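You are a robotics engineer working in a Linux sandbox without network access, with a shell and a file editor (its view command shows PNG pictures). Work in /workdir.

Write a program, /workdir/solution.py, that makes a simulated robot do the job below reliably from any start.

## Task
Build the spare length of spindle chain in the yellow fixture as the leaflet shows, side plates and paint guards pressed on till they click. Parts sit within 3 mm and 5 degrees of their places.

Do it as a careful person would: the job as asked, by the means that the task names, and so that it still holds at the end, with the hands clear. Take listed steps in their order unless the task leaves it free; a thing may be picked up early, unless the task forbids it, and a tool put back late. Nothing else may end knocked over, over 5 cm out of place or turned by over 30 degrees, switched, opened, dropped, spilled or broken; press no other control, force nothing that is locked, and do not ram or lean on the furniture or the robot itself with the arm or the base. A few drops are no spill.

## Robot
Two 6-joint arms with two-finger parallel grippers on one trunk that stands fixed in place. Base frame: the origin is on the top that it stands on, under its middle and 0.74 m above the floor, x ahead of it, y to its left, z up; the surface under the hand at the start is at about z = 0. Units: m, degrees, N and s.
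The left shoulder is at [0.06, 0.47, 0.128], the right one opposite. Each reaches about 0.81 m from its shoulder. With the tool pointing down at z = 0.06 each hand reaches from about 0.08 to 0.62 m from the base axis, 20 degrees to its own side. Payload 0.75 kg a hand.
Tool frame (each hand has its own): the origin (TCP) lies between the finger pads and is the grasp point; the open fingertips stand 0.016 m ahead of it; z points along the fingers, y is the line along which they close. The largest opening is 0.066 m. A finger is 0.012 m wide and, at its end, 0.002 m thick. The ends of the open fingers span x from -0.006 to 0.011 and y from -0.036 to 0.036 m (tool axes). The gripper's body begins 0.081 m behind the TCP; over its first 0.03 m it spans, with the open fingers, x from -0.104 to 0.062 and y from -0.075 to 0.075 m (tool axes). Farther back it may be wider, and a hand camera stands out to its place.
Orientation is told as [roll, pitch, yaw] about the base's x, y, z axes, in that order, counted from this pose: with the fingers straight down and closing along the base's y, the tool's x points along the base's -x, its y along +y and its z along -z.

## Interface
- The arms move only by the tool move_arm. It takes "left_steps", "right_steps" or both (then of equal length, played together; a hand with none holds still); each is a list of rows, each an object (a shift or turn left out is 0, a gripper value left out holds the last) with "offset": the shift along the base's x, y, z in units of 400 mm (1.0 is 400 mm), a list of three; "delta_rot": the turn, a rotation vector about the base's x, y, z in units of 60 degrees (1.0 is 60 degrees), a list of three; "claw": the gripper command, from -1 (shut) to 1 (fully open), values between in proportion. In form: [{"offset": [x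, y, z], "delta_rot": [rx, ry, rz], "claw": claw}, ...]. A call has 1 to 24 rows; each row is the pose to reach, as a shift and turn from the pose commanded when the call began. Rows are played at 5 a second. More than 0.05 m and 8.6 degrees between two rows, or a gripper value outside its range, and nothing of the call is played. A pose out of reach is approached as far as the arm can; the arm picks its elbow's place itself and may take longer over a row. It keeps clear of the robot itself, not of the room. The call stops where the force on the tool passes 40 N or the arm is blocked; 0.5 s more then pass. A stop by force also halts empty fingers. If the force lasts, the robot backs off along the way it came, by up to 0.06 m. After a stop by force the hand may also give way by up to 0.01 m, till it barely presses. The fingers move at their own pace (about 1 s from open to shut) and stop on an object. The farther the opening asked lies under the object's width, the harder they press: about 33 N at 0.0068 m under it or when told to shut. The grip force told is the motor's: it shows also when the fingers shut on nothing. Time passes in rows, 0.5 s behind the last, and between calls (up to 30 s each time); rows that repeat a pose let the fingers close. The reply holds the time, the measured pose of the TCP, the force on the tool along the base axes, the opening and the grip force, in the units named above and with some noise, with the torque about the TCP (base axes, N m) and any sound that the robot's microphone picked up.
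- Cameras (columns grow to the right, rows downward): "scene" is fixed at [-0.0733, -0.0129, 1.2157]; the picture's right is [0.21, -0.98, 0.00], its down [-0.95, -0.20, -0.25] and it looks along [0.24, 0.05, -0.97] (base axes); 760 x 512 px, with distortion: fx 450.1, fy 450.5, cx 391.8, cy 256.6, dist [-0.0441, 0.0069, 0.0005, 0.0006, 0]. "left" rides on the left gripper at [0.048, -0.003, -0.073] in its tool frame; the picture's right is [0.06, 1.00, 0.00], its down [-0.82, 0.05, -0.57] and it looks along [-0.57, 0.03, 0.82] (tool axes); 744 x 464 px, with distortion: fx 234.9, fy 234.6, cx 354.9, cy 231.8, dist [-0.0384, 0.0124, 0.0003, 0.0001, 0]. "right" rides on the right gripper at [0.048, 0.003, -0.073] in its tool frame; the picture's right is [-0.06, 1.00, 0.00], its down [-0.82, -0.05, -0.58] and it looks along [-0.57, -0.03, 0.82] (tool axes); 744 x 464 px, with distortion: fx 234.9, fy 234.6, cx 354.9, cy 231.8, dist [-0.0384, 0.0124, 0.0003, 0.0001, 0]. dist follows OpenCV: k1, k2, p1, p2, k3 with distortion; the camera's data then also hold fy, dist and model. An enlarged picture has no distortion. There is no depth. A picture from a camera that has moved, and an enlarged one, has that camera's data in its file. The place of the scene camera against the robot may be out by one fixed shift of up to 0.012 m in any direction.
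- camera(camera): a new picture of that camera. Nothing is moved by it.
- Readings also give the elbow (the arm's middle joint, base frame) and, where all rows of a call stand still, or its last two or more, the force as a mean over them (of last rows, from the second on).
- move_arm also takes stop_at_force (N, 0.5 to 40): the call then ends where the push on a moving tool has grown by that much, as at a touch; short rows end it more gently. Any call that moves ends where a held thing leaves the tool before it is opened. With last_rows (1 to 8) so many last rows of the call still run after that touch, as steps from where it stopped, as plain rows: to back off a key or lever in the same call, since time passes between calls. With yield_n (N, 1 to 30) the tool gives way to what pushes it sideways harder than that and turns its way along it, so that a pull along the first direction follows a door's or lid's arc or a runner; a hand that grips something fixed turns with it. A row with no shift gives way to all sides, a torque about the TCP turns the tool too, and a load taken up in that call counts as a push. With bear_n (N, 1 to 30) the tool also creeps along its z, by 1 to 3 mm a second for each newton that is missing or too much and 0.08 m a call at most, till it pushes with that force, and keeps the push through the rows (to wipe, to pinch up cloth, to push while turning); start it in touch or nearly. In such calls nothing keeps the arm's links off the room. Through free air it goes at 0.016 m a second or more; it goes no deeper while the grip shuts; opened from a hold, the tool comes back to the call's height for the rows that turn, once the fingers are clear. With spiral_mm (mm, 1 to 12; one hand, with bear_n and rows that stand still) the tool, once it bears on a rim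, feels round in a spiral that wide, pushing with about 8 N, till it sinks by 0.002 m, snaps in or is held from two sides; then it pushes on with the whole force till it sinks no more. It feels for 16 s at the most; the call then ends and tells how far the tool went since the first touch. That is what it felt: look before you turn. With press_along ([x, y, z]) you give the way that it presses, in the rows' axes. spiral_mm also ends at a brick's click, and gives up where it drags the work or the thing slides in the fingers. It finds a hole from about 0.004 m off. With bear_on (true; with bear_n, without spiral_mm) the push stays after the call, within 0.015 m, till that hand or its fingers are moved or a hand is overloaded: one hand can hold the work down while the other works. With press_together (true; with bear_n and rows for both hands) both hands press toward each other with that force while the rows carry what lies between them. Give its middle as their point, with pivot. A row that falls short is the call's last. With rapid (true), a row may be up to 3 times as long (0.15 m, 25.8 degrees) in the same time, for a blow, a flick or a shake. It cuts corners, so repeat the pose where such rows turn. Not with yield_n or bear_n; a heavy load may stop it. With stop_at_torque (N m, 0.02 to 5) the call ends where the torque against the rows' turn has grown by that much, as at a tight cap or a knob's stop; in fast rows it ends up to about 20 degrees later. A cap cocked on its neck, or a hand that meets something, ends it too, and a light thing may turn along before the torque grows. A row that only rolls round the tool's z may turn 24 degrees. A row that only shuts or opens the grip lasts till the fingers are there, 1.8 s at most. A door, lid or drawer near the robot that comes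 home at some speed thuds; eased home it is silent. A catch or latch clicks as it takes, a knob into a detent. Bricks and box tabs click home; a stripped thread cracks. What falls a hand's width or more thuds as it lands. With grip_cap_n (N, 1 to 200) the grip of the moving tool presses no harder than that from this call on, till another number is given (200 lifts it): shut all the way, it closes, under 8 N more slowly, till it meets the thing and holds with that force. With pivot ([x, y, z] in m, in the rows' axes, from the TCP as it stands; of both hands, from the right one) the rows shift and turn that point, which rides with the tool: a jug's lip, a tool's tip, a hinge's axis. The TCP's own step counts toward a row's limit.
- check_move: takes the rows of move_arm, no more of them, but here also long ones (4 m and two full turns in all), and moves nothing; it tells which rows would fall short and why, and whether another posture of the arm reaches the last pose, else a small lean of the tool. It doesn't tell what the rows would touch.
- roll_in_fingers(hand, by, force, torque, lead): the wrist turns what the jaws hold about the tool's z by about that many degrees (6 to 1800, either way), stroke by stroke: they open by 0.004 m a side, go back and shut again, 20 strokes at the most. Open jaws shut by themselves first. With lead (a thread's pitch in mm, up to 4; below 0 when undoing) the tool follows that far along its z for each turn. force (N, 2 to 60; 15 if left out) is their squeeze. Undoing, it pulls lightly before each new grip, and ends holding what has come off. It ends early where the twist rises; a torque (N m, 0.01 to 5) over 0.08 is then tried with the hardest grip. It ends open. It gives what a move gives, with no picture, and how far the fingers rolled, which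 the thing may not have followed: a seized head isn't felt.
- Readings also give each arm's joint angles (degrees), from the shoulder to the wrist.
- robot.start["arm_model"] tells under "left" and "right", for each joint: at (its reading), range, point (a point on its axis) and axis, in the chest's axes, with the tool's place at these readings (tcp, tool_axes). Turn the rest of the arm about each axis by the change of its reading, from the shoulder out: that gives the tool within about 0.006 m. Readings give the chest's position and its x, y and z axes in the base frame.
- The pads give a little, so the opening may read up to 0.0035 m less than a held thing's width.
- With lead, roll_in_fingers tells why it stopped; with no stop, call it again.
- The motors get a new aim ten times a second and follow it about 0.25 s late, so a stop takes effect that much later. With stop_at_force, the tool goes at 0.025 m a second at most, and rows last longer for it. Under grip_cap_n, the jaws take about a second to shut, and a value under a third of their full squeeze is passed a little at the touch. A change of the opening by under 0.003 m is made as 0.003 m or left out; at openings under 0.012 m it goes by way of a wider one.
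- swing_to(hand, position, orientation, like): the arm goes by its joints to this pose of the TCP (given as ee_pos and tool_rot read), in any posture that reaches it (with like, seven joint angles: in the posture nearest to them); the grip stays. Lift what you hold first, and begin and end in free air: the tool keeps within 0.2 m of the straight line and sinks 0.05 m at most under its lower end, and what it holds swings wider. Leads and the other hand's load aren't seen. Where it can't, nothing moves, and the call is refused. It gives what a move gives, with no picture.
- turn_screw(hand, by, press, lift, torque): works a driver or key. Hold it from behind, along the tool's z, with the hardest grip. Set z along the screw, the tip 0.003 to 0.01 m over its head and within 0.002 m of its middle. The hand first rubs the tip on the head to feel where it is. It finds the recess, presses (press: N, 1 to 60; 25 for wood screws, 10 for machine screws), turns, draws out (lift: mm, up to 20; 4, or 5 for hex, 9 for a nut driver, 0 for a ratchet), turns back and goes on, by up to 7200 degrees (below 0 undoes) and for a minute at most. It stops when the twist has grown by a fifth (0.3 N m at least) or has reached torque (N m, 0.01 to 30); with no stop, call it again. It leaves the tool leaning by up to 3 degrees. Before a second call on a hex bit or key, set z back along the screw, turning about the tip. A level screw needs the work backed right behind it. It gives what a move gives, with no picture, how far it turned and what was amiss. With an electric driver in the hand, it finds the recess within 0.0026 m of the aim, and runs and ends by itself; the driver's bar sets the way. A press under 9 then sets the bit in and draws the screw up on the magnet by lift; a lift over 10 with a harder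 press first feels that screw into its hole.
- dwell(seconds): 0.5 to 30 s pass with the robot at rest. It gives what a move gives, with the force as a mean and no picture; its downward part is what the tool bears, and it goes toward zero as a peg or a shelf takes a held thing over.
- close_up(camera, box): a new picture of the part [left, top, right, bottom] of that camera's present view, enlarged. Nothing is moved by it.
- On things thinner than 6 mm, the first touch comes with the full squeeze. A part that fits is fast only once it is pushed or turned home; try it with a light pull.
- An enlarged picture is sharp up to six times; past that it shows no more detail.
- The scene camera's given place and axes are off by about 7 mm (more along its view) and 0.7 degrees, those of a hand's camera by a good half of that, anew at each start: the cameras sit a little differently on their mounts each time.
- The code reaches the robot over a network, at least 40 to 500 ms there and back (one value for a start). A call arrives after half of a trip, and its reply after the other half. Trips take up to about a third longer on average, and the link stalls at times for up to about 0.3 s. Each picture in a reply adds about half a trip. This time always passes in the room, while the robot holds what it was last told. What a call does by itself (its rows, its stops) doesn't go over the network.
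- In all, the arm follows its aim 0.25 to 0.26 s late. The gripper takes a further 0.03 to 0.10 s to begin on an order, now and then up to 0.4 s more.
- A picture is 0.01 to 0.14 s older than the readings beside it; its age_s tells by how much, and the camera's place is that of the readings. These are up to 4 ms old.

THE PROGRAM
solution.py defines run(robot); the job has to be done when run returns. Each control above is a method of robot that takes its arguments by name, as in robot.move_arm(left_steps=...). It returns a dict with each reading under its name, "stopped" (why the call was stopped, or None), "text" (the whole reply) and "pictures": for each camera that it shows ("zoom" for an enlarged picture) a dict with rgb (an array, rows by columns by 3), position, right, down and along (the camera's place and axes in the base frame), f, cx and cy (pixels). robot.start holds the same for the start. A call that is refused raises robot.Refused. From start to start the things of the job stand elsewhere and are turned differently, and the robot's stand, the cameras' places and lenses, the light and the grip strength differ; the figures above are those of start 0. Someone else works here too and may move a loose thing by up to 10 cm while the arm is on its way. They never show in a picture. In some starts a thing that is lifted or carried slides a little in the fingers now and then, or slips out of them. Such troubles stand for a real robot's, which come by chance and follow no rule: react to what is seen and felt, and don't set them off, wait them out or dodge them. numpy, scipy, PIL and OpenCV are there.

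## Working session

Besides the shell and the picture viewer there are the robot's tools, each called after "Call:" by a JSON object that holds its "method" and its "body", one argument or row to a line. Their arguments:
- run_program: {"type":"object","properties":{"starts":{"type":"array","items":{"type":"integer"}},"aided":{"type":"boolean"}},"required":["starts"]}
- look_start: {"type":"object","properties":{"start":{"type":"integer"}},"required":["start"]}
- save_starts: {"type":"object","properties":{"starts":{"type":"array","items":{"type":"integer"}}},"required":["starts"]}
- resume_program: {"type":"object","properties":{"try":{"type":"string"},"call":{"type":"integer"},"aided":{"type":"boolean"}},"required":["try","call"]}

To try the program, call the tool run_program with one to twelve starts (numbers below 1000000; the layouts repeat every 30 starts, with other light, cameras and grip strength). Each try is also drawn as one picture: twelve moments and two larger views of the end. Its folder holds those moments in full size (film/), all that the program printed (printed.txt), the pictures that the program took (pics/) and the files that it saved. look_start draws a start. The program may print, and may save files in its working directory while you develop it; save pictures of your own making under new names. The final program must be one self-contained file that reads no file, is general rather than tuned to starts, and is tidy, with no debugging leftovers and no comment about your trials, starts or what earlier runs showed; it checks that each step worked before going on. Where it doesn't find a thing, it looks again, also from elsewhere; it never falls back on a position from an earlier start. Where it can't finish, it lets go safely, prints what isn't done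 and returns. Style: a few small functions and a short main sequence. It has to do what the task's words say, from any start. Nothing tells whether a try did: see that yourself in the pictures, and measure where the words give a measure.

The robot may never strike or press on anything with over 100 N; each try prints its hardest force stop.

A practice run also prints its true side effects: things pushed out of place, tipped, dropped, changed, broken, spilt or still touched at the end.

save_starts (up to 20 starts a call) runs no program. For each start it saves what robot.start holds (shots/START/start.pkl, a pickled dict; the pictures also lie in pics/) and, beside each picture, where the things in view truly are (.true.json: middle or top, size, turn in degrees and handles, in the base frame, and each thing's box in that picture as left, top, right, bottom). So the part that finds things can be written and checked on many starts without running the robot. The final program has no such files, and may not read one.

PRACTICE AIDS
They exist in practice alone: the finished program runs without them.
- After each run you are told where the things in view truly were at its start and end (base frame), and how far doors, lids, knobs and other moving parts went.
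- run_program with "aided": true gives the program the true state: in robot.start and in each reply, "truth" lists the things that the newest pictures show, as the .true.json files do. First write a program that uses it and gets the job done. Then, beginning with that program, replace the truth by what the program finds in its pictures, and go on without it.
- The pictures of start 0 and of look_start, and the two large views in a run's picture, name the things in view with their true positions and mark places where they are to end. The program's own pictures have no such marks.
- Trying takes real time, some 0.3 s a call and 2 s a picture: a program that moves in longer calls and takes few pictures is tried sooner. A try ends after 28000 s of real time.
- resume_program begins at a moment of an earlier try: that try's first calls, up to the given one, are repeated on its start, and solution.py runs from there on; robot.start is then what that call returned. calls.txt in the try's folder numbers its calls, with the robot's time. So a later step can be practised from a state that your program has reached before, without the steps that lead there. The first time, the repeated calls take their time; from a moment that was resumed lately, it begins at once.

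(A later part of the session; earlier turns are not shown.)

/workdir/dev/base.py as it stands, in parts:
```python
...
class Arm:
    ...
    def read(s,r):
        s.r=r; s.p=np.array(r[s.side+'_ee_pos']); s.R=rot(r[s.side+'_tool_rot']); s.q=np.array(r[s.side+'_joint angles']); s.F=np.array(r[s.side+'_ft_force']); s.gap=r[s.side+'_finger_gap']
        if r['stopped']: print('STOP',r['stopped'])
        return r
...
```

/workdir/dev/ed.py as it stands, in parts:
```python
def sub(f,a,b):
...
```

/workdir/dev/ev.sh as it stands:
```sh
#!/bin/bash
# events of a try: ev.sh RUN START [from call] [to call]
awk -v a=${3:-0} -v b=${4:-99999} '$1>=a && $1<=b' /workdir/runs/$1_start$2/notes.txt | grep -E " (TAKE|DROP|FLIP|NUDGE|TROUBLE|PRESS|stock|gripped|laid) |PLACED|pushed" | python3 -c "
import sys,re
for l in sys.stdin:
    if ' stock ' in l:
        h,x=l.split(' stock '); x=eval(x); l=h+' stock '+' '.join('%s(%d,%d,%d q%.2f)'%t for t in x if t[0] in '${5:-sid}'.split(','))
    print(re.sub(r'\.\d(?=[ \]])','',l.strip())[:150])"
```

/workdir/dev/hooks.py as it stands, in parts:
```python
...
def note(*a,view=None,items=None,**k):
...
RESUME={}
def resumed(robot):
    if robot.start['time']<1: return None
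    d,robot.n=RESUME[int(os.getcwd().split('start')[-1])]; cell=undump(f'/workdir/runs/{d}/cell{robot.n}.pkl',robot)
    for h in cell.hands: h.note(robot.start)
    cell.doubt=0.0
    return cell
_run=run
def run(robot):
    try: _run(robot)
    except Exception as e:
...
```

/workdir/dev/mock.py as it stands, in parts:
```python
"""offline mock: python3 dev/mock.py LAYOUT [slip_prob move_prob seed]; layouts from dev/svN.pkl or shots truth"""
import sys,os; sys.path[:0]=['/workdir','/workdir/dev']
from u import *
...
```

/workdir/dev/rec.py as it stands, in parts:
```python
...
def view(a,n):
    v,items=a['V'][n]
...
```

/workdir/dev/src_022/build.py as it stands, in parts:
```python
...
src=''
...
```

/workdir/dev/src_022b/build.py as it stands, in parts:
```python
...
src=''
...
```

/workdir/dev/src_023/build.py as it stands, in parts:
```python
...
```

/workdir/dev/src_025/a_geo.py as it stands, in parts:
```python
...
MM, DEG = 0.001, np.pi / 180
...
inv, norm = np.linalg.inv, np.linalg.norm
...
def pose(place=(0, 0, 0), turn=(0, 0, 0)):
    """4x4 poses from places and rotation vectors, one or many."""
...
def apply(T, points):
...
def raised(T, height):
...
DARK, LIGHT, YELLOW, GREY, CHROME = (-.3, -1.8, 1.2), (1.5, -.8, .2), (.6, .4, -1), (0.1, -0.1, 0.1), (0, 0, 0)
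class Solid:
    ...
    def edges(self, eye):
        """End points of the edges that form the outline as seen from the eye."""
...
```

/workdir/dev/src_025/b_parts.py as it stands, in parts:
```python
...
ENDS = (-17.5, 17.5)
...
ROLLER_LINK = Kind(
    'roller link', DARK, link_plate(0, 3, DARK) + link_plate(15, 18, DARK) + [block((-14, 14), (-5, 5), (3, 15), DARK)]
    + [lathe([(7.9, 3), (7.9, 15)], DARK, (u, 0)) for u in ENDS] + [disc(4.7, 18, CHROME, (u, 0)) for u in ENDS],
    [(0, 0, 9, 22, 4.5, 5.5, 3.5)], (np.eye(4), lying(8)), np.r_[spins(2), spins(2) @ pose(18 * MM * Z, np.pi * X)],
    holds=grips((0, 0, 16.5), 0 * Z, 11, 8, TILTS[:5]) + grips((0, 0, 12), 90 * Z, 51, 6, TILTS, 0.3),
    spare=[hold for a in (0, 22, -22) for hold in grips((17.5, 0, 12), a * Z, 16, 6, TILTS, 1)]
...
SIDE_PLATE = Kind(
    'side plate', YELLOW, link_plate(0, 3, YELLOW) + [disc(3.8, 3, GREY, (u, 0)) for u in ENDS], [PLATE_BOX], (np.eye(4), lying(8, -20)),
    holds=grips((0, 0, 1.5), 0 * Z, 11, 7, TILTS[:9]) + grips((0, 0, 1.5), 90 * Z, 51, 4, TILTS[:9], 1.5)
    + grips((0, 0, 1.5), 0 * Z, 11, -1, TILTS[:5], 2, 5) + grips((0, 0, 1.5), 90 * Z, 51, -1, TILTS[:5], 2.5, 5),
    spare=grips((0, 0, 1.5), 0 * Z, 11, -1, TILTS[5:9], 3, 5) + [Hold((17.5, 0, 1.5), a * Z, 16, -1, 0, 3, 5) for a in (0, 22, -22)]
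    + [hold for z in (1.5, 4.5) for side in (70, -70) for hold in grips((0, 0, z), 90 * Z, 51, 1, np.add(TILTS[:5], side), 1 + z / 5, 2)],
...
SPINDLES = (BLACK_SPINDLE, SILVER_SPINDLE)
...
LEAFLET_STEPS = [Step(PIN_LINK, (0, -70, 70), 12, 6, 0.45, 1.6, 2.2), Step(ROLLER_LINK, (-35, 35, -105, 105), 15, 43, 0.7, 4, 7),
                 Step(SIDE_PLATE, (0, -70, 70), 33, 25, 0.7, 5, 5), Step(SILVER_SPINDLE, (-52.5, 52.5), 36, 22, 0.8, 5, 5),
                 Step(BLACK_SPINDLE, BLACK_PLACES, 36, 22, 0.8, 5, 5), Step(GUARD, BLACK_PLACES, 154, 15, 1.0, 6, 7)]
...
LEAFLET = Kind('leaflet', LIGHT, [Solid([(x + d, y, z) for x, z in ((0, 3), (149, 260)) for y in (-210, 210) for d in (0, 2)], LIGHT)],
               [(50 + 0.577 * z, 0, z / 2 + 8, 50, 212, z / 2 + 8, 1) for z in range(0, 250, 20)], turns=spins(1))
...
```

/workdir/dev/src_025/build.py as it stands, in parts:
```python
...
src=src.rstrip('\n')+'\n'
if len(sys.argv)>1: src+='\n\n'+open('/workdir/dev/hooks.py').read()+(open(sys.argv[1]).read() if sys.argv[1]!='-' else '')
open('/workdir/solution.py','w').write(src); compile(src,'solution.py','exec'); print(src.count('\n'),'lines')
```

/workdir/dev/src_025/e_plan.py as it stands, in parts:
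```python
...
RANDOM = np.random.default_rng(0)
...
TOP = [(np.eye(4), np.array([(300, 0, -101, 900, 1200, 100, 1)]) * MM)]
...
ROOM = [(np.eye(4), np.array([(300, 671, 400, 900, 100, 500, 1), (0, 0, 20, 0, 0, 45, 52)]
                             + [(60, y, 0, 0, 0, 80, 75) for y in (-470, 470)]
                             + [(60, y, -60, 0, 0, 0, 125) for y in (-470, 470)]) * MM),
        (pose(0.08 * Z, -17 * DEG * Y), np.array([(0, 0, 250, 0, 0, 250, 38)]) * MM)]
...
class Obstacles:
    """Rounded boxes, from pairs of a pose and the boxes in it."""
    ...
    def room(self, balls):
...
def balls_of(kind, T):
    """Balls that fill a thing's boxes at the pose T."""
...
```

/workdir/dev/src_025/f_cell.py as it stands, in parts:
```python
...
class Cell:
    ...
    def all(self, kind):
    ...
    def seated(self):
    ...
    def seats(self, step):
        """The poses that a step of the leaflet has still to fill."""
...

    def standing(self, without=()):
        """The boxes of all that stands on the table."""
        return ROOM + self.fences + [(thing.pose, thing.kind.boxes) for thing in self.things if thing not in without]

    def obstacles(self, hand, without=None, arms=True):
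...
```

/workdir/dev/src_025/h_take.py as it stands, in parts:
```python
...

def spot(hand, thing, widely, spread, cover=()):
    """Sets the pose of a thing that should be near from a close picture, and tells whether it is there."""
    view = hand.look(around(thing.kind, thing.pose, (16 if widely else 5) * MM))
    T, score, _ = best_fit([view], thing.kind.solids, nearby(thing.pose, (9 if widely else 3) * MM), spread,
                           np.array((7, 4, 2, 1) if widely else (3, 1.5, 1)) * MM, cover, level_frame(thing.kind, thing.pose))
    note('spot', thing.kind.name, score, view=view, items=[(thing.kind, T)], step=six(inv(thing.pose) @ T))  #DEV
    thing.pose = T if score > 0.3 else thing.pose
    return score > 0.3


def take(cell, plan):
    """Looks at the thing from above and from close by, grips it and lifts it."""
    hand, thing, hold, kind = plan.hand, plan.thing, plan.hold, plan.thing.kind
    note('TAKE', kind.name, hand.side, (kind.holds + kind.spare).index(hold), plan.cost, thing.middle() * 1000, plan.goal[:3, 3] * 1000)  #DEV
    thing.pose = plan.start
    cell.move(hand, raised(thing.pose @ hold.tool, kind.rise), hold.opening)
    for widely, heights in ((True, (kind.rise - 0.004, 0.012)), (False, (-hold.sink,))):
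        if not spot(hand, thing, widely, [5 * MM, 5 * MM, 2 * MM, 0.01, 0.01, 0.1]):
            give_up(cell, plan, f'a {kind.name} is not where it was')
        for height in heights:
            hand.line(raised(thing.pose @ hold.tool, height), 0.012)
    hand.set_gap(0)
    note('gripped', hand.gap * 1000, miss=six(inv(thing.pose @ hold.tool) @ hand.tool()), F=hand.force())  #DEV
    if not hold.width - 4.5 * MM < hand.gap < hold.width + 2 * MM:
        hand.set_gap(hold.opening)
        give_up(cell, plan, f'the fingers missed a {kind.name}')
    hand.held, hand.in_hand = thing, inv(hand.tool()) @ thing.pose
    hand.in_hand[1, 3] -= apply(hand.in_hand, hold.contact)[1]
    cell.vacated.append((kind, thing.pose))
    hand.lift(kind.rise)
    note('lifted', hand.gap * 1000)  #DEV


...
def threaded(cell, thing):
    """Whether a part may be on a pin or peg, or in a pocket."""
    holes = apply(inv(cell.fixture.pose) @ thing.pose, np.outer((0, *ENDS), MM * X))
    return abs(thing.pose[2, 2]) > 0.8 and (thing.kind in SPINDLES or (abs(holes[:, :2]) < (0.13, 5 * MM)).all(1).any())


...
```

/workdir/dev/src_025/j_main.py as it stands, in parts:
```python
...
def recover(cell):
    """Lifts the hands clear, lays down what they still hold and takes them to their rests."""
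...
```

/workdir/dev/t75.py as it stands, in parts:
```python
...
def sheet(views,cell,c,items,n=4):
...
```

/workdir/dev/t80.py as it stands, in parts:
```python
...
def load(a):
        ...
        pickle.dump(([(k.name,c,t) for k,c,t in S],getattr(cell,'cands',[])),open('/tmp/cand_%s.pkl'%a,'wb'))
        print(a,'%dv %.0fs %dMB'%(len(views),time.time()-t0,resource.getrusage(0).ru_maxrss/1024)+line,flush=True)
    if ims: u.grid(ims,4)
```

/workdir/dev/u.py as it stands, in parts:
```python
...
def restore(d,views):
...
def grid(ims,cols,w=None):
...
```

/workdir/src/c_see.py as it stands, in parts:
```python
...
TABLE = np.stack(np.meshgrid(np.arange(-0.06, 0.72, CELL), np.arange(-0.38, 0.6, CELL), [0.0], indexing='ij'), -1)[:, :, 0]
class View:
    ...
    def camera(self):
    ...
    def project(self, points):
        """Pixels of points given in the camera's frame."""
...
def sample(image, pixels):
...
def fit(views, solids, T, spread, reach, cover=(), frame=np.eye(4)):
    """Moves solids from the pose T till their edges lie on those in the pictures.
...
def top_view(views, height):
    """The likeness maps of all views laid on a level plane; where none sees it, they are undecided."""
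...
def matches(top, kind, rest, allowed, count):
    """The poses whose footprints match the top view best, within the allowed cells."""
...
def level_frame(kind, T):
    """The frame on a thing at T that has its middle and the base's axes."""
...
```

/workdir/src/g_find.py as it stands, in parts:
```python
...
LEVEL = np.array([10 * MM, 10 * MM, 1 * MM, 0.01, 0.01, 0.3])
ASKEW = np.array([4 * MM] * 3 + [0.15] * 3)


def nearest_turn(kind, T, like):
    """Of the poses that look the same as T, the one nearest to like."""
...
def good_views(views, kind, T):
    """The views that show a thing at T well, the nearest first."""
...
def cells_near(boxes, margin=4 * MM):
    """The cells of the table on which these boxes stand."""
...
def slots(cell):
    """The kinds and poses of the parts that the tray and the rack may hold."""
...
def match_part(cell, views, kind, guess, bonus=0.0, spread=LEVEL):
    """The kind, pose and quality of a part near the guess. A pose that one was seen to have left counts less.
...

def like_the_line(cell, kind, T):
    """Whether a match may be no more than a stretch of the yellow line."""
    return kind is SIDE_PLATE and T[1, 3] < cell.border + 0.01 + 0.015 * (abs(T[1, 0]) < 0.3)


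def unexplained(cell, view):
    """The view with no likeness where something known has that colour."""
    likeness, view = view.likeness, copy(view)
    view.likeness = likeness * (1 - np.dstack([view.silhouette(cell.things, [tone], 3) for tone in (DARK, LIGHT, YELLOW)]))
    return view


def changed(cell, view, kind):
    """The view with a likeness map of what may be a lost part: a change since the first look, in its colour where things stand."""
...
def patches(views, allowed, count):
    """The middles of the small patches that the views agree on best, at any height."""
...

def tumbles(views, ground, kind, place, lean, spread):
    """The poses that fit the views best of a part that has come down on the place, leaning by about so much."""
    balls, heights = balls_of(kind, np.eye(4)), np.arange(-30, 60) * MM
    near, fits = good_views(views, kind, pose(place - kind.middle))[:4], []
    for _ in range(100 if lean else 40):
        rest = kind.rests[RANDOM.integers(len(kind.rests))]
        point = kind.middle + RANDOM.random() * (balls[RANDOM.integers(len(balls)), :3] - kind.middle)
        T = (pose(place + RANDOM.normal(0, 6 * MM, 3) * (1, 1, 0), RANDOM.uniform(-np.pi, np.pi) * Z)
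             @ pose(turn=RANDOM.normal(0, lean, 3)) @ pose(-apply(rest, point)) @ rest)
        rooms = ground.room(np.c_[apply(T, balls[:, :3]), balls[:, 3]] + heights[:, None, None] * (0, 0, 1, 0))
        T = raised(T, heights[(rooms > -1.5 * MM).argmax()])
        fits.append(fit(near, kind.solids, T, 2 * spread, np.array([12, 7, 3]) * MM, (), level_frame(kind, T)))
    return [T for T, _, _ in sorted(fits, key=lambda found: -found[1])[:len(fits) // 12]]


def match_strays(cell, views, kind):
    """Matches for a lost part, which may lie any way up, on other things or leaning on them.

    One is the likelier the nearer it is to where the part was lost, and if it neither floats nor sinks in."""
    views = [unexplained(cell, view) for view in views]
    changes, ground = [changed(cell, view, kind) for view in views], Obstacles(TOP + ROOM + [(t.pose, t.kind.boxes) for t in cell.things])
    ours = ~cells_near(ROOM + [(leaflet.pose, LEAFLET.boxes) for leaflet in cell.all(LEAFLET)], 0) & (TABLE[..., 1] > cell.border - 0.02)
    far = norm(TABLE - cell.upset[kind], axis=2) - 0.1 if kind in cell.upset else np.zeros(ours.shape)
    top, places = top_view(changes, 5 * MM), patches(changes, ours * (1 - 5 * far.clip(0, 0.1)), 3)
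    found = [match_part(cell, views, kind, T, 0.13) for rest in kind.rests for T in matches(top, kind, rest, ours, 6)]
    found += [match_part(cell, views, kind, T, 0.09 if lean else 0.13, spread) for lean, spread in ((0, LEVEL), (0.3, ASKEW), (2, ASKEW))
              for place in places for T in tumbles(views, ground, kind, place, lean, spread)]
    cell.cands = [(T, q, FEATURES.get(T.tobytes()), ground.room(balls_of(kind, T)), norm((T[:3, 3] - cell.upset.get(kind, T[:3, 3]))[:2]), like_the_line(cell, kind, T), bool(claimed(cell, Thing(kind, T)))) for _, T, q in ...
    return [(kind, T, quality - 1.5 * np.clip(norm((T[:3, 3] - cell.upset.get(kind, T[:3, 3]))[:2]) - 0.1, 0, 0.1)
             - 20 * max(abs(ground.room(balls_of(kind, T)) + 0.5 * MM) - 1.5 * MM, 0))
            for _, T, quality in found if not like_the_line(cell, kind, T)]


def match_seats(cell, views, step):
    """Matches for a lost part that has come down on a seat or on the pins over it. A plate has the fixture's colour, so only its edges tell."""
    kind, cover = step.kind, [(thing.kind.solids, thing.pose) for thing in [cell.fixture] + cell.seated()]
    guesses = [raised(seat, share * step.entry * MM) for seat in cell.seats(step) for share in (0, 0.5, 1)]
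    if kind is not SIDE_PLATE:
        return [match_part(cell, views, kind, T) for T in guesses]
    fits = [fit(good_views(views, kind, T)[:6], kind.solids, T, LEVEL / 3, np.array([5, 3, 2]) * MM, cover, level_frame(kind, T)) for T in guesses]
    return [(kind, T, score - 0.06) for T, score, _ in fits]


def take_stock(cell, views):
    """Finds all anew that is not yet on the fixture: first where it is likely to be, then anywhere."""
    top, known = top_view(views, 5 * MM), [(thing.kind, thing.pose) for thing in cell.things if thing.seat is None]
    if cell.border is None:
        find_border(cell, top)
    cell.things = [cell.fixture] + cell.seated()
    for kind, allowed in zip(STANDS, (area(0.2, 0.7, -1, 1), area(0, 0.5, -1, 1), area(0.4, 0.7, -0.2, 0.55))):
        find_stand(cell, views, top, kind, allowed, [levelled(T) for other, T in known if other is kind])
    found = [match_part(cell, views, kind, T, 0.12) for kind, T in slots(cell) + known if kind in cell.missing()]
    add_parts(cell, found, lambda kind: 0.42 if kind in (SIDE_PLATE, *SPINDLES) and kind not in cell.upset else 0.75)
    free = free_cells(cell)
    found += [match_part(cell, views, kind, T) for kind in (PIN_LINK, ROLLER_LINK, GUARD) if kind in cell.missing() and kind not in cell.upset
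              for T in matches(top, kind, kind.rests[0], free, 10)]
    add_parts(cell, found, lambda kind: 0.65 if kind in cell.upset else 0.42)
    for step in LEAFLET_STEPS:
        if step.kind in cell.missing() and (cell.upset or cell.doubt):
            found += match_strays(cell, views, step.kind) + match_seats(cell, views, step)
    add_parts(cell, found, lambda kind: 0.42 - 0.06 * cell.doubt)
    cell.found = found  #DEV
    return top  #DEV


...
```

```bash
cd /workdir && python3 - <<'EOF'
import sys; sys.path.insert(0,'/workdir/dev')
from ed import sub
sub('h_take.py','def spot(hand, thing, widely, spread, cover=()):','def spot(hand, thing, widely, spread, cover=(), least=0.3):')
sub('h_take.py','''    thing.pose = T if score > 0.3 else thing.pose
    return score > 0.3''','''    thing.pose = T if score > least else thing.pose
    return score > least''')
sub('h_take.py','''[5 * MM, 5 * MM, 2 * MM, 0.01, 0.01, 0.1]):''','''[5 * MM, 5 * MM, 2 * MM, 0.01, 0.01, 0.1], (), 0.24 if kind in cell.upset else 0.3):''')
sub('h_take.py','''    holes = apply(inv(cell.fixture.pose) @ thing.pose, np.outer((0, *ENDS), MM * X))
    return abs(thing.pose[2, 2]) > 0.8 and (thing.kind in SPINDLES or (abs(holes[:, :2]) < (0.13, 5 * MM)).all(1).any())''','''    holes = apply(inv(cell.fixture.pose) @ thing.pose, np.outer((0, *ENDS), MM * X))
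    stored = any(kind is thing.kind and norm((T - thing.pose)[:3, 3]) < 6 * MM for kind, T in slots(cell))
    return abs(thing.pose[2, 2]) > 0.8 and (stored or thing.kind in SPINDLES or (abs(holes[:, :2]) < (0.13, 5 * MM)).all(1).any())''')
EOF
cat dev/mock.py | head -80; sleep 420; cut -c1-170 /tmp/a0.txt
```

```text
"""offline mock: python3 dev/mock.py LAYOUT [slip_prob move_prob seed]; layouts from dev/svN.pkl or shots truth"""
import sys,os; sys.path[:0]=['/workdir','/workdir/dev']
from u import *
import solution as M
from solution import *
COL={DARK:(50,54,70),LIGHT:(225,222,215),YELLOW:(190,160,50),GREY:(160,165,180),CHROME:(105,115,112),None:(30,32,34)}
class Mock:
    class Refused(Exception): pass
    def __init__(s,n,things,border,slip=0,move=0,seed=0):
        s.things=things; s.border=border; s.t=0; s.R=np.random.default_rng(seed); s.slip,s.move=slip,move; s.worst=[]
        st=pickle.load(open(f'/workdir/shots/{n}/start.pkl','rb')); s.st=st; s.T={}; s.aim={}; s.gap={}; s.held={}; s.mount={}; s.sh={}
        for h in ('left','right'):
            s.T[h]=pose(st[h+'_ee_pos'],Rotation.from_euler('xyz',st[h+'_tool_rot'],degrees=True).as_rotvec())@DOWN; s.aim[h]=s.T[h]; s.gap[h]=.066; s.held[h]=None
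            s.mount[h]=inv(s.T[h])@camera_pose(st['pictures'][h]); s.sh[h]=np.array([.06,.47 if h=='left' else -.47,.128])
        s.start={**s.reply(),'pictures':{h:s.picture(h) for h in s.T}}
    def reply(s,**k):
        r={'time':s.t,'heard':None,'stopped':None,'text':'','pictures':{},**k}
        for h,T in s.T.items():
            r[h+'_ee_pos']=list(T[:3,3]); r[h+'_tool_rot']=list(Rotation.from_matrix((T@inv(DOWN))[:3,:3]).as_euler('xyz',degrees=True)); r[h+'_finger_gap']=s.gap[h]; r[h+'_ft_force']=[0,0,0]; r[h+'_gripper_force']=0
        return r
    def picture(s,h,box=None):
        p=s.st['pictures'][h]; f,c=p['f'],np.array([p['cx'],p['cy']]); C=s.T[h]@s.mount[h]
        if box is not None: k=744/(box[2]-box[0]); f,c=f*k,(c-box[:2])*k
        im=np.full((464,744,3),(125,150,143),np.uint8); zb=np.full((464,744),np.inf,np.float32); E=inv(C)
        items=[(x,t.pose,None) for t in s.things for x in t.kind.solids]+[(x,s.T[h],COL[None]) for x in finger_solids(s.gap[h])]+[(s.LINE,pose(s.border*Y),None)]
        for x,T,col in items:
            P=apply(E@T,x.points)
            if P[:,2].max()<.01: continue
            px=P[:,:2]/np.maximum(P[:,2:],.002)*f+c; lo=np.maximum(px.min(0),0).astype(int); hi=np.minimum(px.max(0)+2,(744,464)).astype(int)
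            if (hi<=lo).any(): continue
            m=np.zeros((464,744),np.uint8)
            if P[:,2].min()>.002: cv2.fillConvexPoly(m,cv2.convexHull((px*16).clip(-1e6,1e6).astype(np.int32)),1,shift=4)
            else: m[:]=1
            v,u=np.nonzero(m)
            if not len(u): continue
            B=inv(E@T); d=x.met(apply(B,np.c_[(np.c_[u,v]-c)/f,np.ones(len(u))]),B[:3,3]); ok=d<zb[v,u]
            zb[v[ok],u[ok]]=d[ok]; im[v[ok],u[ok]]=col or (COL[x.tone] if x.tone else (200,200,205))
        return dict(rgb=im,position=C[:3,3],right=C[:3,0],down=C[:3,1],along=C[:3,2],f=f,cx=c[0],cy=c[1])
    LINE=block((-50,700),(-5,5),(0,.2),YELLOW)
    def camera(s,camera): s.t+=.2; return dict(time=s.t,pictures={camera:s.picture(camera)})
    def close_up(s,camera,box): s.t+=.2; return dict(time=s.t,pictures={'zoom':s.picture(camera,np.array(box))})
    def dwell(s,seconds): s.t+=seconds; return s.reply()
    def go(s,h,A):
        s.aim[h]=A; q=joints_for(s.sh[h],A); q=q+SAG*loads(q); old=joints_for(s.sh[h],s.T[h]); F=FRICTION*.9
        s.T[h]=chain(s.sh[h],np.clip(old,q-F,q+F))[-1]
        if s.held[h]:
            t,G=s.held[h]; t.pose=s.T[h]@G; low=s.floor(t)-t.pose[2,3]
            if low>0: s.T[h]=pose(low*Z)@s.T[h]; t.pose=s.T[h]@G
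    def seat(s,t):
        F=[x for x in s.things if x.kind is FIXTURE][0].pose; p=apply(inv(F),t.pose[:3,3])
        for step in LEAFLET_STEPS:
            for u in step[1]:
                if step[0] is t.kind and np.hypot(p[0]-u*MM,p[1])<4*MM and t.pose[2,2]>.95: return F@pose((u*MM,0,step[2]*MM))
    def floor(s,t):
        S=s.seat(t); return S[2,3] if S is not None else t.pose[2,3]-apply(t.pose,t.kind.points)[:,2].min()
    def lay(s,t,near):
        ob=Obstacles(ROOM[1:]+[(ROOM[0][0],ROOM[0][1][1:])]+[(x.pose,x.kind.boxes) for x in s.things if x is not t]); r=.02
        while True:
            r+=.001; rest=t.kind.rests[s.R.integers(len(t.kind.rests)) if near[2]>.03 else 0]; T=pose((*(near[:2]+s.R.uniform(-r,r,2)),0),s.R.uniform(-3,3)*Z)@rest; b=balls_of(t.kind,T)
            if (ob.distance(b[:,:3])-b[:,3]).min()>.004 and T[1,3]>s.border: t.pose=T; return
    def swing_to(s,hand,position,orientation): s.t+=1; s.go(hand,pose(position,Rotation.from_euler('xyz',orientation,degrees=True).as_rotvec())@DOWN); return s.reply()
    def move_arm(s,left_steps=None,right_steps=None,**o):
        h,rows=('left',left_steps) if left_steps else ('right',right_steps); assert 1<=len(rows)<=24; base=last=s.aim[h]; s.t+=.7+.2*len(rows); snd={}
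        for row in rows:
            A=pose(turn=np.array(row.get('delta_rot',[0,0,0]))*60*DEG)@base; A[:3,3]=base[:3,3]+np.array(row.get('offset',[0,0,0]))*.4
            d=twist(inv(last)@A); last=A
            if norm(d[:3])>.05 or norm(d[3:])>8.6*DEG: raise s.Refused('row too long')
            if 'bear_n' in o: A=pose(-.01*Z)@A
            s.go(h,A)
            if s.held[h] and norm(d[:3])>.02 and s.R.random()<s.slip:
                t=s.held[h][0]; s.held[h]=None; s.lay(t,t.pose[:3,3]); s.gap[h]=0; print('MOCK drop',t.kind.name); return s.reply(stopped='the held thing left the tool')
            if 'claw' in row:
                g=.033*(row['claw']+1); assert 0<=g<=.066
                if s.held[h] and g>s.gap[h]:
                    t=s.held[h][0]; s.held[h]=None; S=s.seat(t)
                    if S is not None: t.pose=nearest_turn(t.kind,S,t.pose)
                    else: t.pose=pose((s.floor(t)-t.pose[2,3])*Z)@t.pose
                if not s.held[h]:
                    for t in s.things if g<s.gap[h] else []:
                        b=balls_of(t.kind,inv(s.T[h])@t.pose) if len(t.kind.holds) else np.zeros((0,4))
120:63 10v 44s 271MB | ok  pin [ 52 160  23] t0 e[ 3  4 -1] dt0 q0.75 false q0.18[258  27  38]
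121:159 10v 66s 309MB | ok  roll[348 190  12] t90 e[ 1  0 -1] dt6 q0.74 false q0.44[263  60  24]
121:392 10v 57s 316MB | ok  side[261 -94  12] t180 e[ 0  1 -1] dt3 q0.76 false q0.35[264 -62  13]
121:956 10v 45s 319MB | ok  blac[212 -65  14] t84 e[-1  0 -2] dt0 q0.78 false q0.50[218 -36  21]
122:361 10v 48s 335MB | BAD side[236  56  14] t180 none false q0.27[263  56  47]
123:129 10v 59s 348MB | ok  roll[375  53   9] t180 e[ 0 -3  1] dt0 q0.76 false q0.47[254   1  24]
123:576 10v 53s 351MB | ok  silv[309  99   8] t93 e[1 0 0] dt0 q0.70 false q0.52[303  42   4]
125:151 10v 61s 357MB | ok  roll[335   1   8] t90 e[ 0  1 -1] dt0 q0.89 false q0.46[255  27  24]
```

```bash
cd /workdir; pgrep -fa t80 | head -3; cut -c1-170 /tmp/a0.txt | tail -n +9; cut -c1-170 /tmp/a1.txt; grep -n "least" src/h_take.py | head; grep -n "stored" src/h_take.py
```

```text
514 sh -c python3 dev/t80.py -v all 0 > /tmp/a0.txt 2>&1; python3 dev/t80.py -v all 1 > /tmp/a1.txt 2>&1
125:628 10v 45s 359MB
126:450 10v 49s 375MB | ok  side[254 165  35] t180 e[ 0 -1  0] dt0 q0.50 false q0.35[254 166  59]
127:295 10v 53s 375MB | ok  side[258 -85  36] t0 e[ 0  0 -1] dt0 q0.45 false q0.29[263 -16  35]
129:194 10v 70s 403MB | ok  roll[403  83  13] t83 e[0 1 2] dt1 q0.69 false q0.46[257  52  24]
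130:87 10v 56s 448MB | BAD pin [213  44  12] t113 e[-3 -1  4] dt17 q0.42 false q0.17[258  70  39]
       0.42 [-3. -1.  4.] tilt96 [0.38 0.25 8.   1.  ] claimed
       0.42 [-3. -1.  4.] tilt96 [0.38 0.24 8.   1.  ] claimed
       0.41 [-2. -1.  4.] tilt96 [0.38 0.24 8.   1.  ] claimed
130:998 10v 48s 448MB | BAD side[186  23   2] t0 e[ 0 -1  0] dt18 q0.92 false q0.40[188   3   9]
       0.92 [ 0. -1.  0.] tilt18 [0.8 0.9 7.  0. ] claimed
       0.92 [ 0. -1. -0.] tilt0 [0.69 0.88 7.   1.  ] claimed
       0.92 [ 0. -1. -0.] tilt0 [0.69 0.88 7.   1.  ] claimed
131:190 10v 66s 448MB | BAD roll[262  29  24] t0 e[-1 -1 21] dt0 q0.50 false q0.44[263 -42  24]
       0.47 [ -0. -10.   0.] tilt0 [0.48 0.46 8.   1.  ] 
120:316 10v 47s 272MB | BAD side[  70 -165    2] t180 e[-4  4 -1] dt4 q0.48 false q0.28[256  85  35]
       0.48 [-4.  4. -1.] tilt4 [0.59 0.28 3.   0.  ] claimed
       0.47 [-3.  4. -1.] tilt0 [0.43 0.26 3.   1.  ] claimed
       0.47 [-3.  3. -1.] tilt0 [0.42 0.26 3.   1.  ] claimed
121:329 10v 61s 312MB | ok  side[ 259 -100   12] t180 e[-1  2  0] dt0 q0.70 false q0.43[257 -99  34]
121:441 20v 67s 389MB | ok  side[261 -94  12] t180 e[0 1 0] dt11 q0.71 false q0.36[261 -95  34]
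15:    costs, least, best = np.full(level.shape, np.inf), np.full(len(poses), np.inf), options[:, 0].copy()
20:            if costs[i, k] + 0.1 < least[i]:
23:                if cost < least[i] and room > (0.5 - cell.doubt) * MM:
24:                    least[i], best[i] = cost, options[i, k]
25:    return least, best
89:def spot(hand, thing, widely, spread, cover=(), least=0.3):
95:    thing.pose = T if score > least else thing.pose
96:    return score > least
166:    stored = any(kind is thing.kind and norm((T - thing.pose)[:3, 3]) < 6 * MM for kind, T in slots(cell))
167:    return abs(thing.pose[2, 2]) > 0.8 and (stored or thing.kind in SPINDLES or (abs(holes[:, :2]) < (0.13, 5 * MM)).all(1).any())
```

```bash
cd /workdir && pkill -f t80.py; python3 - <<'EOF'
import sys; sys.path.insert(0,'/workdir/dev')
from ed import sub
s=open('/workdir/src/g_find.py').read()
a=s.index('def like_the_line'); b=s.index('def unexplained')
s=s[:a]+s[b:]
a=s.index('def tumbles'); b=s.index('def take_stock')
s=s[:a]+'''def tumbles(cell, views, kind, place, lean, spread):
    """The poses that fit the views best of a part that has come down on the place, leaning by about so much."""
    ground, balls, heights = Obstacles(TOP + cell.bodies()), balls_of(kind, np.eye(4)), np.arange(-30, 60) * MM
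    near, fits = good_views(views, kind, pose(place - kind.middle))[:4], []
    for _ in range(100 if lean else 40):
        rest = kind.rests[RANDOM.integers(len(kind.rests))]
        point = kind.middle + RANDOM.random() * (balls[RANDOM.integers(len(balls)), :3] - kind.middle)
        T = (pose(place + RANDOM.normal(0, 6 * MM, 3) * (1, 1, 0), RANDOM.uniform(-np.pi, np.pi) * Z)
             @ pose(turn=RANDOM.normal(0, lean, 3)) @ pose(-apply(rest, point)) @ rest)
        rooms = ground.room(np.c_[apply(T, balls[:, :3]), balls[:, 3]] + heights[:, None, None] * (0, 0, 1, 0))
        T = raised(T, heights[(rooms > -1.5 * MM).argmax()])
        fits.append(fit(near, kind.solids, T, 2 * spread, np.array([12, 7, 3]) * MM, (), level_frame(kind, T)))
    return [T for T, _, _ in sorted(fits, key=lambda found: -found[1])[:len(fits) // 12]]


def against(cell, kind, T):
    """What speaks against a lost part being at T: that it floats, sinks into things or leans on nothing,
    that it is far from where it was lost, or that it may be a stretch of the yellow line."""
    beside, below = (Obstacles(boxes).room(balls_of(kind, T)) for boxes in (cell.bodies(), TOP))
    leans = max(((rest @ kind.turns)[:, 2, :3] @ T[2, :3]).max() for rest in kind.rests) < 0.985
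    amiss = max(0, -min(beside, below) - 2 * MM, (beside if leans else min(beside, below)) - 1 * MM)
    way = norm((T[:3, 3] - cell.upset.get(kind, T[:3, 3]))[:2])
    line = kind is SIDE_PLATE and T[1, 3] < cell.border + 0.01 + 0.015 * (abs(T[1, 0]) < 0.3)
    return 20 * amiss + 0.04 * leans + 1.5 * np.clip(way - 0.1, 0, 0.1) + line


def match_seats(cell, views, step):
    """Matches for a lost part that has come down on a seat or on the pins over it. A plate has the fixture's colour, so only its edges tell."""
    kind, cover = step.kind, [(thing.kind.solids, thing.pose) for thing in [cell.fixture] + cell.seated()]
    guesses = [raised(seat, height * MM) for seat in cell.seats(step) for height in (0, step.entry)]
    if kind is not SIDE_PLATE:
        return [match_part(cell, views, kind, T, LIKELY, LEVEL / 6) for T in guesses]
    fits = [fit(good_views(views, kind, T)[:6], kind.solids, T, LEVEL / 3, np.array([5, 3, 2]) * MM, cover, level_frame(kind, T)) for T in guesses]
    return [(kind, T, score - 0.06) for T, score, _ in fits]


def match_strays(cell, views, step):
    """Matches for a lost part, which may lie any way up, on other things or leaning on them."""
    kind, views = step.kind, [unexplained(cell, view) for view in views]
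    changes = [changed(cell, view, kind) for view in views]
    ours = ~cells_near(ROOM + [(leaflet.pose, LEAFLET.boxes) for leaflet in cell.all(LEAFLET)], 0) & (TABLE[..., 1] > cell.border - 0.02)
    far = norm(TABLE - cell.upset[kind], axis=2) - 0.1 if kind in cell.upset else np.zeros(ours.shape)
    top, places = top_view(changes, 5 * MM), patches(changes, ours * (1 - 5 * far.clip(0, 0.1)), 3)
    guesses = [(T, LEVEL) for rest in kind.rests for T in matches(top, kind, rest, ours, 6)]
    guesses += [(T, spread) for lean, spread in ((0, LEVEL), (0.3, ASKEW), (2, ASKEW)) for place in places
                for T in tumbles(cell, views, kind, place, lean, spread)]
    found = [match_part(cell, views, kind, T, LIKELY, spread) for T, spread in guesses]
    cell.seat_scores = np.array([q for _, _, q in match_seats(cell, views, step)])  #DEV
    return [(kind, T, quality - against(cell, kind, T)) for _, T, quality in found] + match_seats(cell, views, step)


'''+s[b:]
open('/workdir/src/g_find.py','w').write(s)
sub('g_find.py','match_strays(cell, views, step.kind) + match_seats(cell, views, step)','match_strays(cell, views, step)')
sub('g_find.py','match_part(cell, views, kind, T, 0.12) for','match_part(cell, views, kind, T, LIKELY) for')
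sub('g_find.py','''ASKEW = np.array([4 * MM] * 3 + [0.15] * 3)
''','''ASKEW = np.array([4 * MM] * 3 + [0.15] * 3)
# What a match gains by being where a part is expected, or where nothing else explains what is seen.
LIKELY = 0.12
''')
sub('f_cell.py','''    def standing(self, without=()):
        """The boxes of all that stands on the table."""
        return ROOM + self.fences + [(thing.pose, thing.kind.boxes) for thing in self.things if thing not in without]
''','''    def bodies(self, without=()):
        """The boxes of all that stands on our side of the table."""
        return ROOM + [(thing.pose, thing.kind.boxes) for thing in self.things if thing not in without]

    def standing(self, without=()):
        return self.bodies(without) + self.fences
''')
s=open('/workdir/dev/t80.py').read()
s=s.replace("/1024)+line,flush","/1024)+line,getattr(cell,'seat_scores',''),flush")
open('/workdir/dev/t80.py','w').write(s)
EOF
timeout 500 python3 dev/t80.py -v 131:190 130:998 123:576 121:956 122:106 130:1062 2>&1 | cut -c1-200 > /tmp/a0.txt & timeout 500 python3 dev/t80.py -v 123:129 128:112 131:623 129:335 130:582 125:373 2>&1 | cut -c1-200; wait; cat /tmp/a0.txt
```

```text
123:129 10v 80s 283MB | BAD roll[375  53   9] t180 e[-1 -1  4] dt6 q0.76 false q0.40[256 139  24]
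       0.76 [-1. -1.  4.] tilt174 [0.64 0.75 7.   0.  ] claimed
       0.75 [ 0. -3. -0.] tilt0 [0.59 0.76 7.   1.  ] claimed
       0.75 [-0. -2.  2.] tilt2 [0.6  0.75 7.   0.  ] claimed [0.39 0.31 0.38 0.31 0.37 0.27 0.4  0.28]
128:112 10v 69s 310MB | BAD pin [216 -11  12] t113 e[-3  1  3] dt17 q0.44 false q0.27[257 -11  41]
       0.44 [-3.  1.  3.] tilt96 [0.39 0.32 6.   1.  ] claimed
       0.43 [-3.  1.  3.] tilt96 [0.4  0.32 6.   1.  ] claimed
       0.43 [ 3. -0.  2.] tilt117 [0.47 0.23 6.   0.  ] claimed [0.27 0.27]
131:623 10v 61s 320MB [0.19 0.21 0.17 0.19]
129:335 10v 75s 351MB | ok  side[260  88  36] t0 e[ 0  0 -1] dt0 q0.45 false q0.25[260  90  59] [0.45 0.25 0.2  0.17]
130:582 10v 68s 396MB | ok  pin [146   8   6] t96 e[ 4  3 -1] dt2 q0.67 false q0.28[259  -9  35] [0.28 0.27]
125:373 10v 69s 396MB | ok  side[326 -65   2] t0 e[ 0  1 -1] dt2 q0.93 false q0.34[307 -41   3] [0.27 0.15]
131:190 10v 93s 278MB | BAD roll[262  29  24] t0 none false q0.37[263 -42  24]
       0.38 [-0. -4.  0.] tilt0 [0.47 0.05 8.   0.  ]  [0.37 0.3  0.38 0.3  0.34 0.26]
130:998 10v 62s 338MB | ok  side[186  23   2] t0 e[ 0 -1  0] dt4 q0.91 false q0.39[188   3   9] [0.27 0.16]
123:576 10v 70s 339MB | ok  silv[309  99   8] t93 e[1 0 0] dt0 q0.69 false q0.58[301  67   8] [0.38 0.38]
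121:956 10v 66s 363MB | ok  blac[212 -65  14] t84 e[-1  0 -2] dt0 q0.81 false q0.49[218 -36  21] [0.24 0.25 0.22 0.22 0.23 0.23]
122:106 10v 81s 381MB | ok  pin [289  51  15] t89 e[ 1 -1  0] dt1 q0.61 false q0.51[312  62  18] [0.28 0.29]
130:1062 20v 81s 466MB | ok  side[261  61  36] t0 e[ 0 -1 -1] dt0 q0.54 false q0.24[261  63  59] [0.54 0.24]
```

```bash
cd /workdir && cat > dev/t82.py <<'EOF'
"""seat fill measure"""
import sys; sys.path.insert(0,'/workdir/dev')
from t80 import *
ims=[]
for a in sys.argv[1:]:
    d,cell,views,tr=load(a); kind=list(cell.upset)[-1]; step=next(s for s in LEAFLET_STEPS if s.kind is kind)
    for seat in cell.seats(step):
        good=good_views(views,kind,seat)[:6]; pts=apply(seat,np.array([s.middle for s in kind.solids if s.tone is kind.tone]))
        L=np.array([sample(v.likeness,v.project(apply(inv(v.camera()),pts))[None])[0]@kind.shades for v in good])
        c=apply(seat,kind.middle); there=any(nm==kind.name and norm(x-c)<.008 for nm,x,_ in tr)
        print(a,kind.name,'THERE' if there else 'empty','mean %.0f'%L.mean(),'per point',np.round(L.mean(0)),'per view',np.round(L.mean(1)))
        if len(ims)<8: ims+=sheet(views,cell,c,[])
u.grid(ims,4)
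EOF
rm -f pics/m.png; timeout 300 python3 dev/t82.py 131:190 123:129 125:151 127:182 2>&1 | cut -c1-180; dev/ev.sh 025 131 150 260 rol
```

```text
131:190 roller link empty mean 18 per point [20. 39. 20.  3. 12. 24. 21.  6. 18.] per view [20. 16. 30.  7. 16. 20.]
131:190 roller link THERE mean 62 per point [93. 79. 23. 48. 43. 56. 35. 90. 88.] per view [57. 36. 71. 57. 82. 67.]
131:190 roller link empty mean 13 per point [ 3. 13. 27. 12.  2. 24. 26.  6.  1.] per view [24. 21. 18.  8.  1.  3.]
123:129 roller link empty mean 21 per point [35. 35. 16.  6.  8. 32. 21. 18. 18.] per view [ 4. 37. 21. 19. 23. 21.]
123:129 roller link empty mean 21 per point [38. 22. 15.  7.  6. 49. 25. 14. 14.] per view [34. 42. 22. 10. 19.  1.]
123:129 roller link empty mean 16 per point [ 5. 16. 36.  5.  4. 33. 36.  4.  7.] per view [18. 31. 30.  2. 10.  6.]
123:129 roller link empty mean 27 per point [45.  6. 44. 12. 19. 52. 42. 20.  7.] per view [41. 41. 22. 33.  4. 23.]
125:151 roller link empty mean 16 per point [19. 23. 22.  4.  7. 32. 22.  8.  8.] per view [13. 24. 26.  3. 16. 12.]
125:151 roller link empty mean 18 per point [34. 31.  9.  4.  8. 29. 20.  9. 18.] per view [17.  4. 25. 16. 23. 22.]
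125:151 roller link empty mean 11 per point [ 2. 10. 26.  4.  2. 25. 26.  2.  4.] per view [17. 20. 18.  9.  1.  2.]
127:182 roller link empty mean 15 per point [19. 22. 18.  2.  8. 28. 17.  6. 11.] per view [ 5. 17. 20.  3. 24. 19.]
127:182 roller link empty mean 9 per point [ 2. 13. 19.  3.  1. 19. 19.  3.  4.] per view [12. 11. 17. 13.  1.  2.]
156 262s gripped 10.40 miss=[0 -0 0 0 -0 -0] F=[-0 -0 3]
163 273s DROP roller link [262 27 68]
164 274s TROUBLE the left arm stopped: dropped
190 320s stock rol(219,253,9 q0.89) rol(434,106,9 q0.86) rol(262,19,24 q0.47)
190 320s TAKE roller link left 0 1.34 [262 19 24] [262 28 15]
198 362s gripped 10.40 miss=[1 -1 0 0 -0 0] F=[0 0 5]
214 385s PLACED roller link 0.63 off=[-0 -0 -0 -1 -0 -0]
214 385s TAKE roller link left 1 1.41 [433 106 8] [262 -42 15]
221 394s gripped 10.40 miss=[0 0 -0 -0 -0 0] F=[-0 -0 3]
235 414s PLACED roller link 0.69 off=[-0 -1 -0 -2 0 -0]
235 414s TAKE roller link left 3 2.30 [219 252 8] [263 -112 15]
242 425s gripped 10.40 miss=[-0 0 0 -0 0 0] F=[-0 -1 5]
257 451s PLACED roller link 0.58 off=[0 0 -0 1 0 -0]
257 451s TAKE side plate right 0 1.56 [266 -256 21] [263 -77 33]
```

View /workdir/pics/m.png

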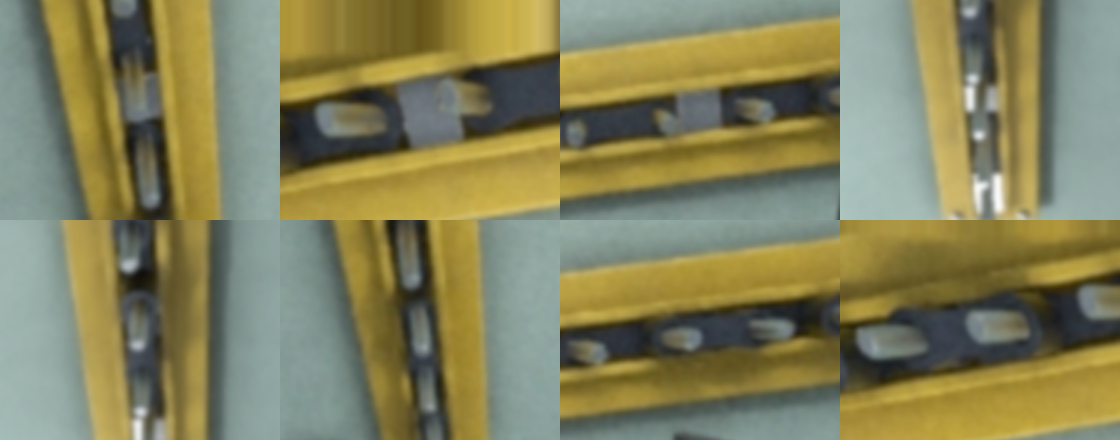

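```bash
cd /workdir && python3 - <<'EOF'
import sys; sys.path.insert(0,'/workdir/dev')
from ed import sub
s=open('/workdir/src/g_find.py').read()
a=s.index('def match_seats'); b=s.index('def take_stock')
s=s[:a]+'''def match_strays(cell, views, kind):
    """Matches for a lost part, which may lie any way up, on other things or leaning on them."""
    views = [unexplained(cell, view) for view in views]
    changes = [changed(cell, view, kind) for view in views]
    ours = ~cells_near(ROOM + [(leaflet.pose, LEAFLET.boxes) for leaflet in cell.all(LEAFLET)], 0) & (TABLE[..., 1] > cell.border - 0.02)
    far = norm(TABLE - cell.upset[kind], axis=2) - 0.1 if kind in cell.upset else np.zeros(ours.shape)
    top, places = top_view(changes, 5 * MM), patches(changes, ours * (1 - 5 * far.clip(0, 0.1)), 3)
    found = [match_part(cell, views, kind, T, LIKELY) for rest in kind.rests for T in matches(top, kind, rest, ours, 6)]
    for (lean, spread, bonus), place in product(((0, LEVEL, LIKELY), (0.3, ASKEW, 0.08), (2, ASKEW, 0.08)), places):
        found += [match_part(cell, views, kind, T, bonus, spread) for T in tumbles(cell, views, kind, place, lean, spread)]
    return [(kind, T, quality - against(cell, kind, T)) for _, T, quality in found]


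def match_seat(cell, views, kind, T):
    """The match for a lost part that has come down over its seat.

    There a roller link shows only by how dark it makes the place, and a plate only by its edges."""
    good = good_views(views, kind, T)[:6]
    if kind is ROLLER_LINK and good:
        points = apply(T, [solid.middle for solid in kind.solids if solid.tone is DARK])[None]
        return kind, T, np.mean([sample(view.likeness, view.project(apply(inv(view.camera()), points)))[..., 0] for view in good]) / 100
    if kind is SIDE_PLATE:
        cover = [(thing.kind.solids, thing.pose) for thing in [cell.fixture] + cell.seated()]
        T, score, _ = fit(good, kind.solids, T, LEVEL / 3, np.array([5, 3, 2]) * MM, cover, level_frame(kind, T))
        return kind, T, score - 0.05
    return match_part(cell, views, kind, T, LIKELY / 2, LEVEL / 6)


'''+s[b:]
open('/workdir/src/g_find.py','w').write(s)
sub('g_find.py','''            found += match_strays(cell, views, step)
''','''            found += match_strays(cell, views, step.kind)
            found += [match_seat(cell, views, step.kind, raised(T, height * MM)) for T in cell.seats(step) for height in (0, step.entry)]
            cell.seat_scores = np.array([q for _, _, q in found[-2 * len(cell.seats(step)):]])  #DEV
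''')
sub('g_find.py','20 * amiss + 0.04 * leans + ','20 * amiss + ')
s=open('/workdir/dev/hooks.py').read()
s=s.replace("""    cell.doubt=0.0
    return cell""","""    cell.doubt=0.0
    sys.path.insert(0,'/workdir/dev'); import u; u.restore(f'/workdir/runs/{d}',cell.first_views)
    try: recover(cell)
    except Trouble as e: note('TROUBLE',e)
    return cell""")
open('/workdir/dev/hooks.py','w').write(s)
EOF
python3 src/build.py - && cp -r src dev/src_026 && (timeout 575 python3 dev/mock.py 12 0.004 0 2>&1 | tail -8 | cut -c1-160 > /tmp/m.txt & timeout 560 python3 dev/t80.py 131:190 123:129 123:576 128:112 121:956 131:623 2>&1 | cut -c1-200; wait; cat /tmp/m.txt)
```

```text
1844 lines
131:190 10v 85s 277MB | ok  roll[262  29  24] t0 e[ 0 -1  0] dt0 q0.62 false q0.48[262  28  67] [0.18 0.19 0.62 0.48 0.13 0.13]
123:129 10v 84s 305MB | ok  roll[375  53   9] t180 e[ 0 -2  1] dt2 q0.75 false q0.36[257 141  67] [0.21 0.21 0.21 0.23 0.16 0.22 0.27 0.36]
123:576 10v 94s 312MB | ok  silv[309  99   8] t93 e[1 0 0] dt0 q0.69 false q0.54[301  67   8] [0.29 0.31]
128:112 10v 67s 323MB | BAD pin [216 -11  12] t113 e[-3 -2  9] dt17 q0.44 false q0.21[257 -11  35] [0.21 0.21]
121:956 10v 44s 348MB | ok  blac[212 -65  14] t84 e[-1  0 -2] dt0 q0.77 false q0.36[218 -50  27] [0.21 0.2  0.17 0.18 0.16 0.17]
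131:623 10v 46s 352MB [0.12 0.16 0.12 0.12]
MOCK drop pin link
Trying again: the left arm stopped: the held thing left the tool
MOCK drop paint guard
Trying again: the left arm stopped: the held thing left the tool
The chain is built.
mock 12 seated 20 snapped 7 sim 1039s real 337s
```

```bash
cd /workdir && cat > dev/x14.py <<'EOF'

# ---- practice: resume after a drop, till that step is done
RESUME.update({128: ('025_start128', 85), 129: ('025_start129', 309), 131: ('025_start131', 164), 130: ('025_start130', 62), 126: ('025_start126', 424), 122: ('025_start122', 336)})
_advance, FIRST = advance, []
def advance(cell, step):
    FIRST.append(step)
    if step is not FIRST[0] or len(FIRST) > 14: raise Exception('enough')
    return _advance(cell, step)
EOF
ls runs/025_start128/cell85.pkl runs/025_start129/cell309.pkl runs/025_start131/cell164.pkl runs/025_start130/cell62.pkl runs/025_start126/cell424.pkl; python3 src/build.py dev/x14.py; sed -n '84,87p' runs/025_start128/calls.txt | cut -c1-120
```

```text
runs/025_start126/cell424.pkl
runs/025_start128/cell85.pkl
runs/025_start129/cell309.pkl
runs/025_start130/cell62.pkl
runs/025_start131/cell164.pkl
1852 lines
84 164.1 s move_arm
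85 165.5 s move_arm
86 166.3 s move_arm
87 167.1 s swing_to
```

Call:
{"method": "resume_program", "body": {
  "try": "025_start128",
  "call": 85,
  "aided": true
}}

```text
start 128: the program ran to its end; ended at 166 s after 0 calls; force stops 0; side effects: none; picture: runs/026_start128/film.png
truly, at the start (base frame, m): pin link middle [0.379, 0.262, 0.023], turned -41.0 degrees; pin link middle [0.115, 0.213, 0.023], turned -40.0 degrees; pin link middle [0.138, 0.013, 0.023], turned -171.0 degrees; roller link middle [0.311, -0.048, 0.009], turned 86.0 degrees; roller link middle [0.141, -0.039, 0.009], turned -140.0 degrees; roller link middle [0.261, 0.229, 0.009], turned 84.0 degrees; roller link middle [0.437, 0.068, 0.009], turned -80.0 degrees; black spindle middle [0.407, -0.045, 0.077], turned 99.0 degrees; silver spindle middle [0.44, -0.242, 0.089], turned 99.0 degrees; black spindle middle [0.415, -0.094, 0.077], turned 99.0 degrees; black spindle middle [0.424, -0.143, 0.077], turned 99.0 degrees; silver spindle middle [0.448, -0.291, 0.089], turned 99.0 degrees; black spindle middle [0.432, -0.192, 0.077], turned 99.0 degrees; side plate middle [0.228, -0.266, 0.022], turned -87.0 degrees; side plate middle [0.274, -0.264, 0.022], turned -87.0 degrees; side plate middle [0.32, -0.261, 0.022], turned -87.0 degrees
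truly, at the end (base frame, m): pin link middle [0.258, 0.06, 0.035], turned -90.0 degrees; pin link middle [0.217, -0.009, 0.012], turned -93.0 degrees; pin link middle [0.258, -0.081, 0.035], turned 91.0 degrees; roller link middle [0.311, -0.048, 0.009], turned 86.0 degrees; roller link middle [0.141, -0.039, 0.009], turned -140.0 degrees; roller link middle [0.261, 0.229, 0.009], turned 84.0 degrees; roller link middle [0.437, 0.068, 0.009], turned -80.0 degrees; black spindle middle [0.407, -0.045, 0.077], turned 99.0 degrees; silver spindle middle [0.44, -0.242, 0.089], turned 99.0 degrees; black spindle middle [0.415, -0.094, 0.077], turned 99.0 degrees; black spindle middle [0.424, -0.143, 0.077], turned 99.0 degrees; silver spindle middle [0.448, -0.291, 0.089], turned 99.0 degrees; black spindle middle [0.432, -0.192, 0.077], turned 99.0 degrees; side plate middle [0.228, -0.266, 0.022], turned -87.0 degrees; side plate middle [0.274, -0.264, 0.022], turned -87.0 degrees; side plate middle [0.32, -0.261, 0.022], turned -87.0 degrees
CRASH KeyError('left')
```

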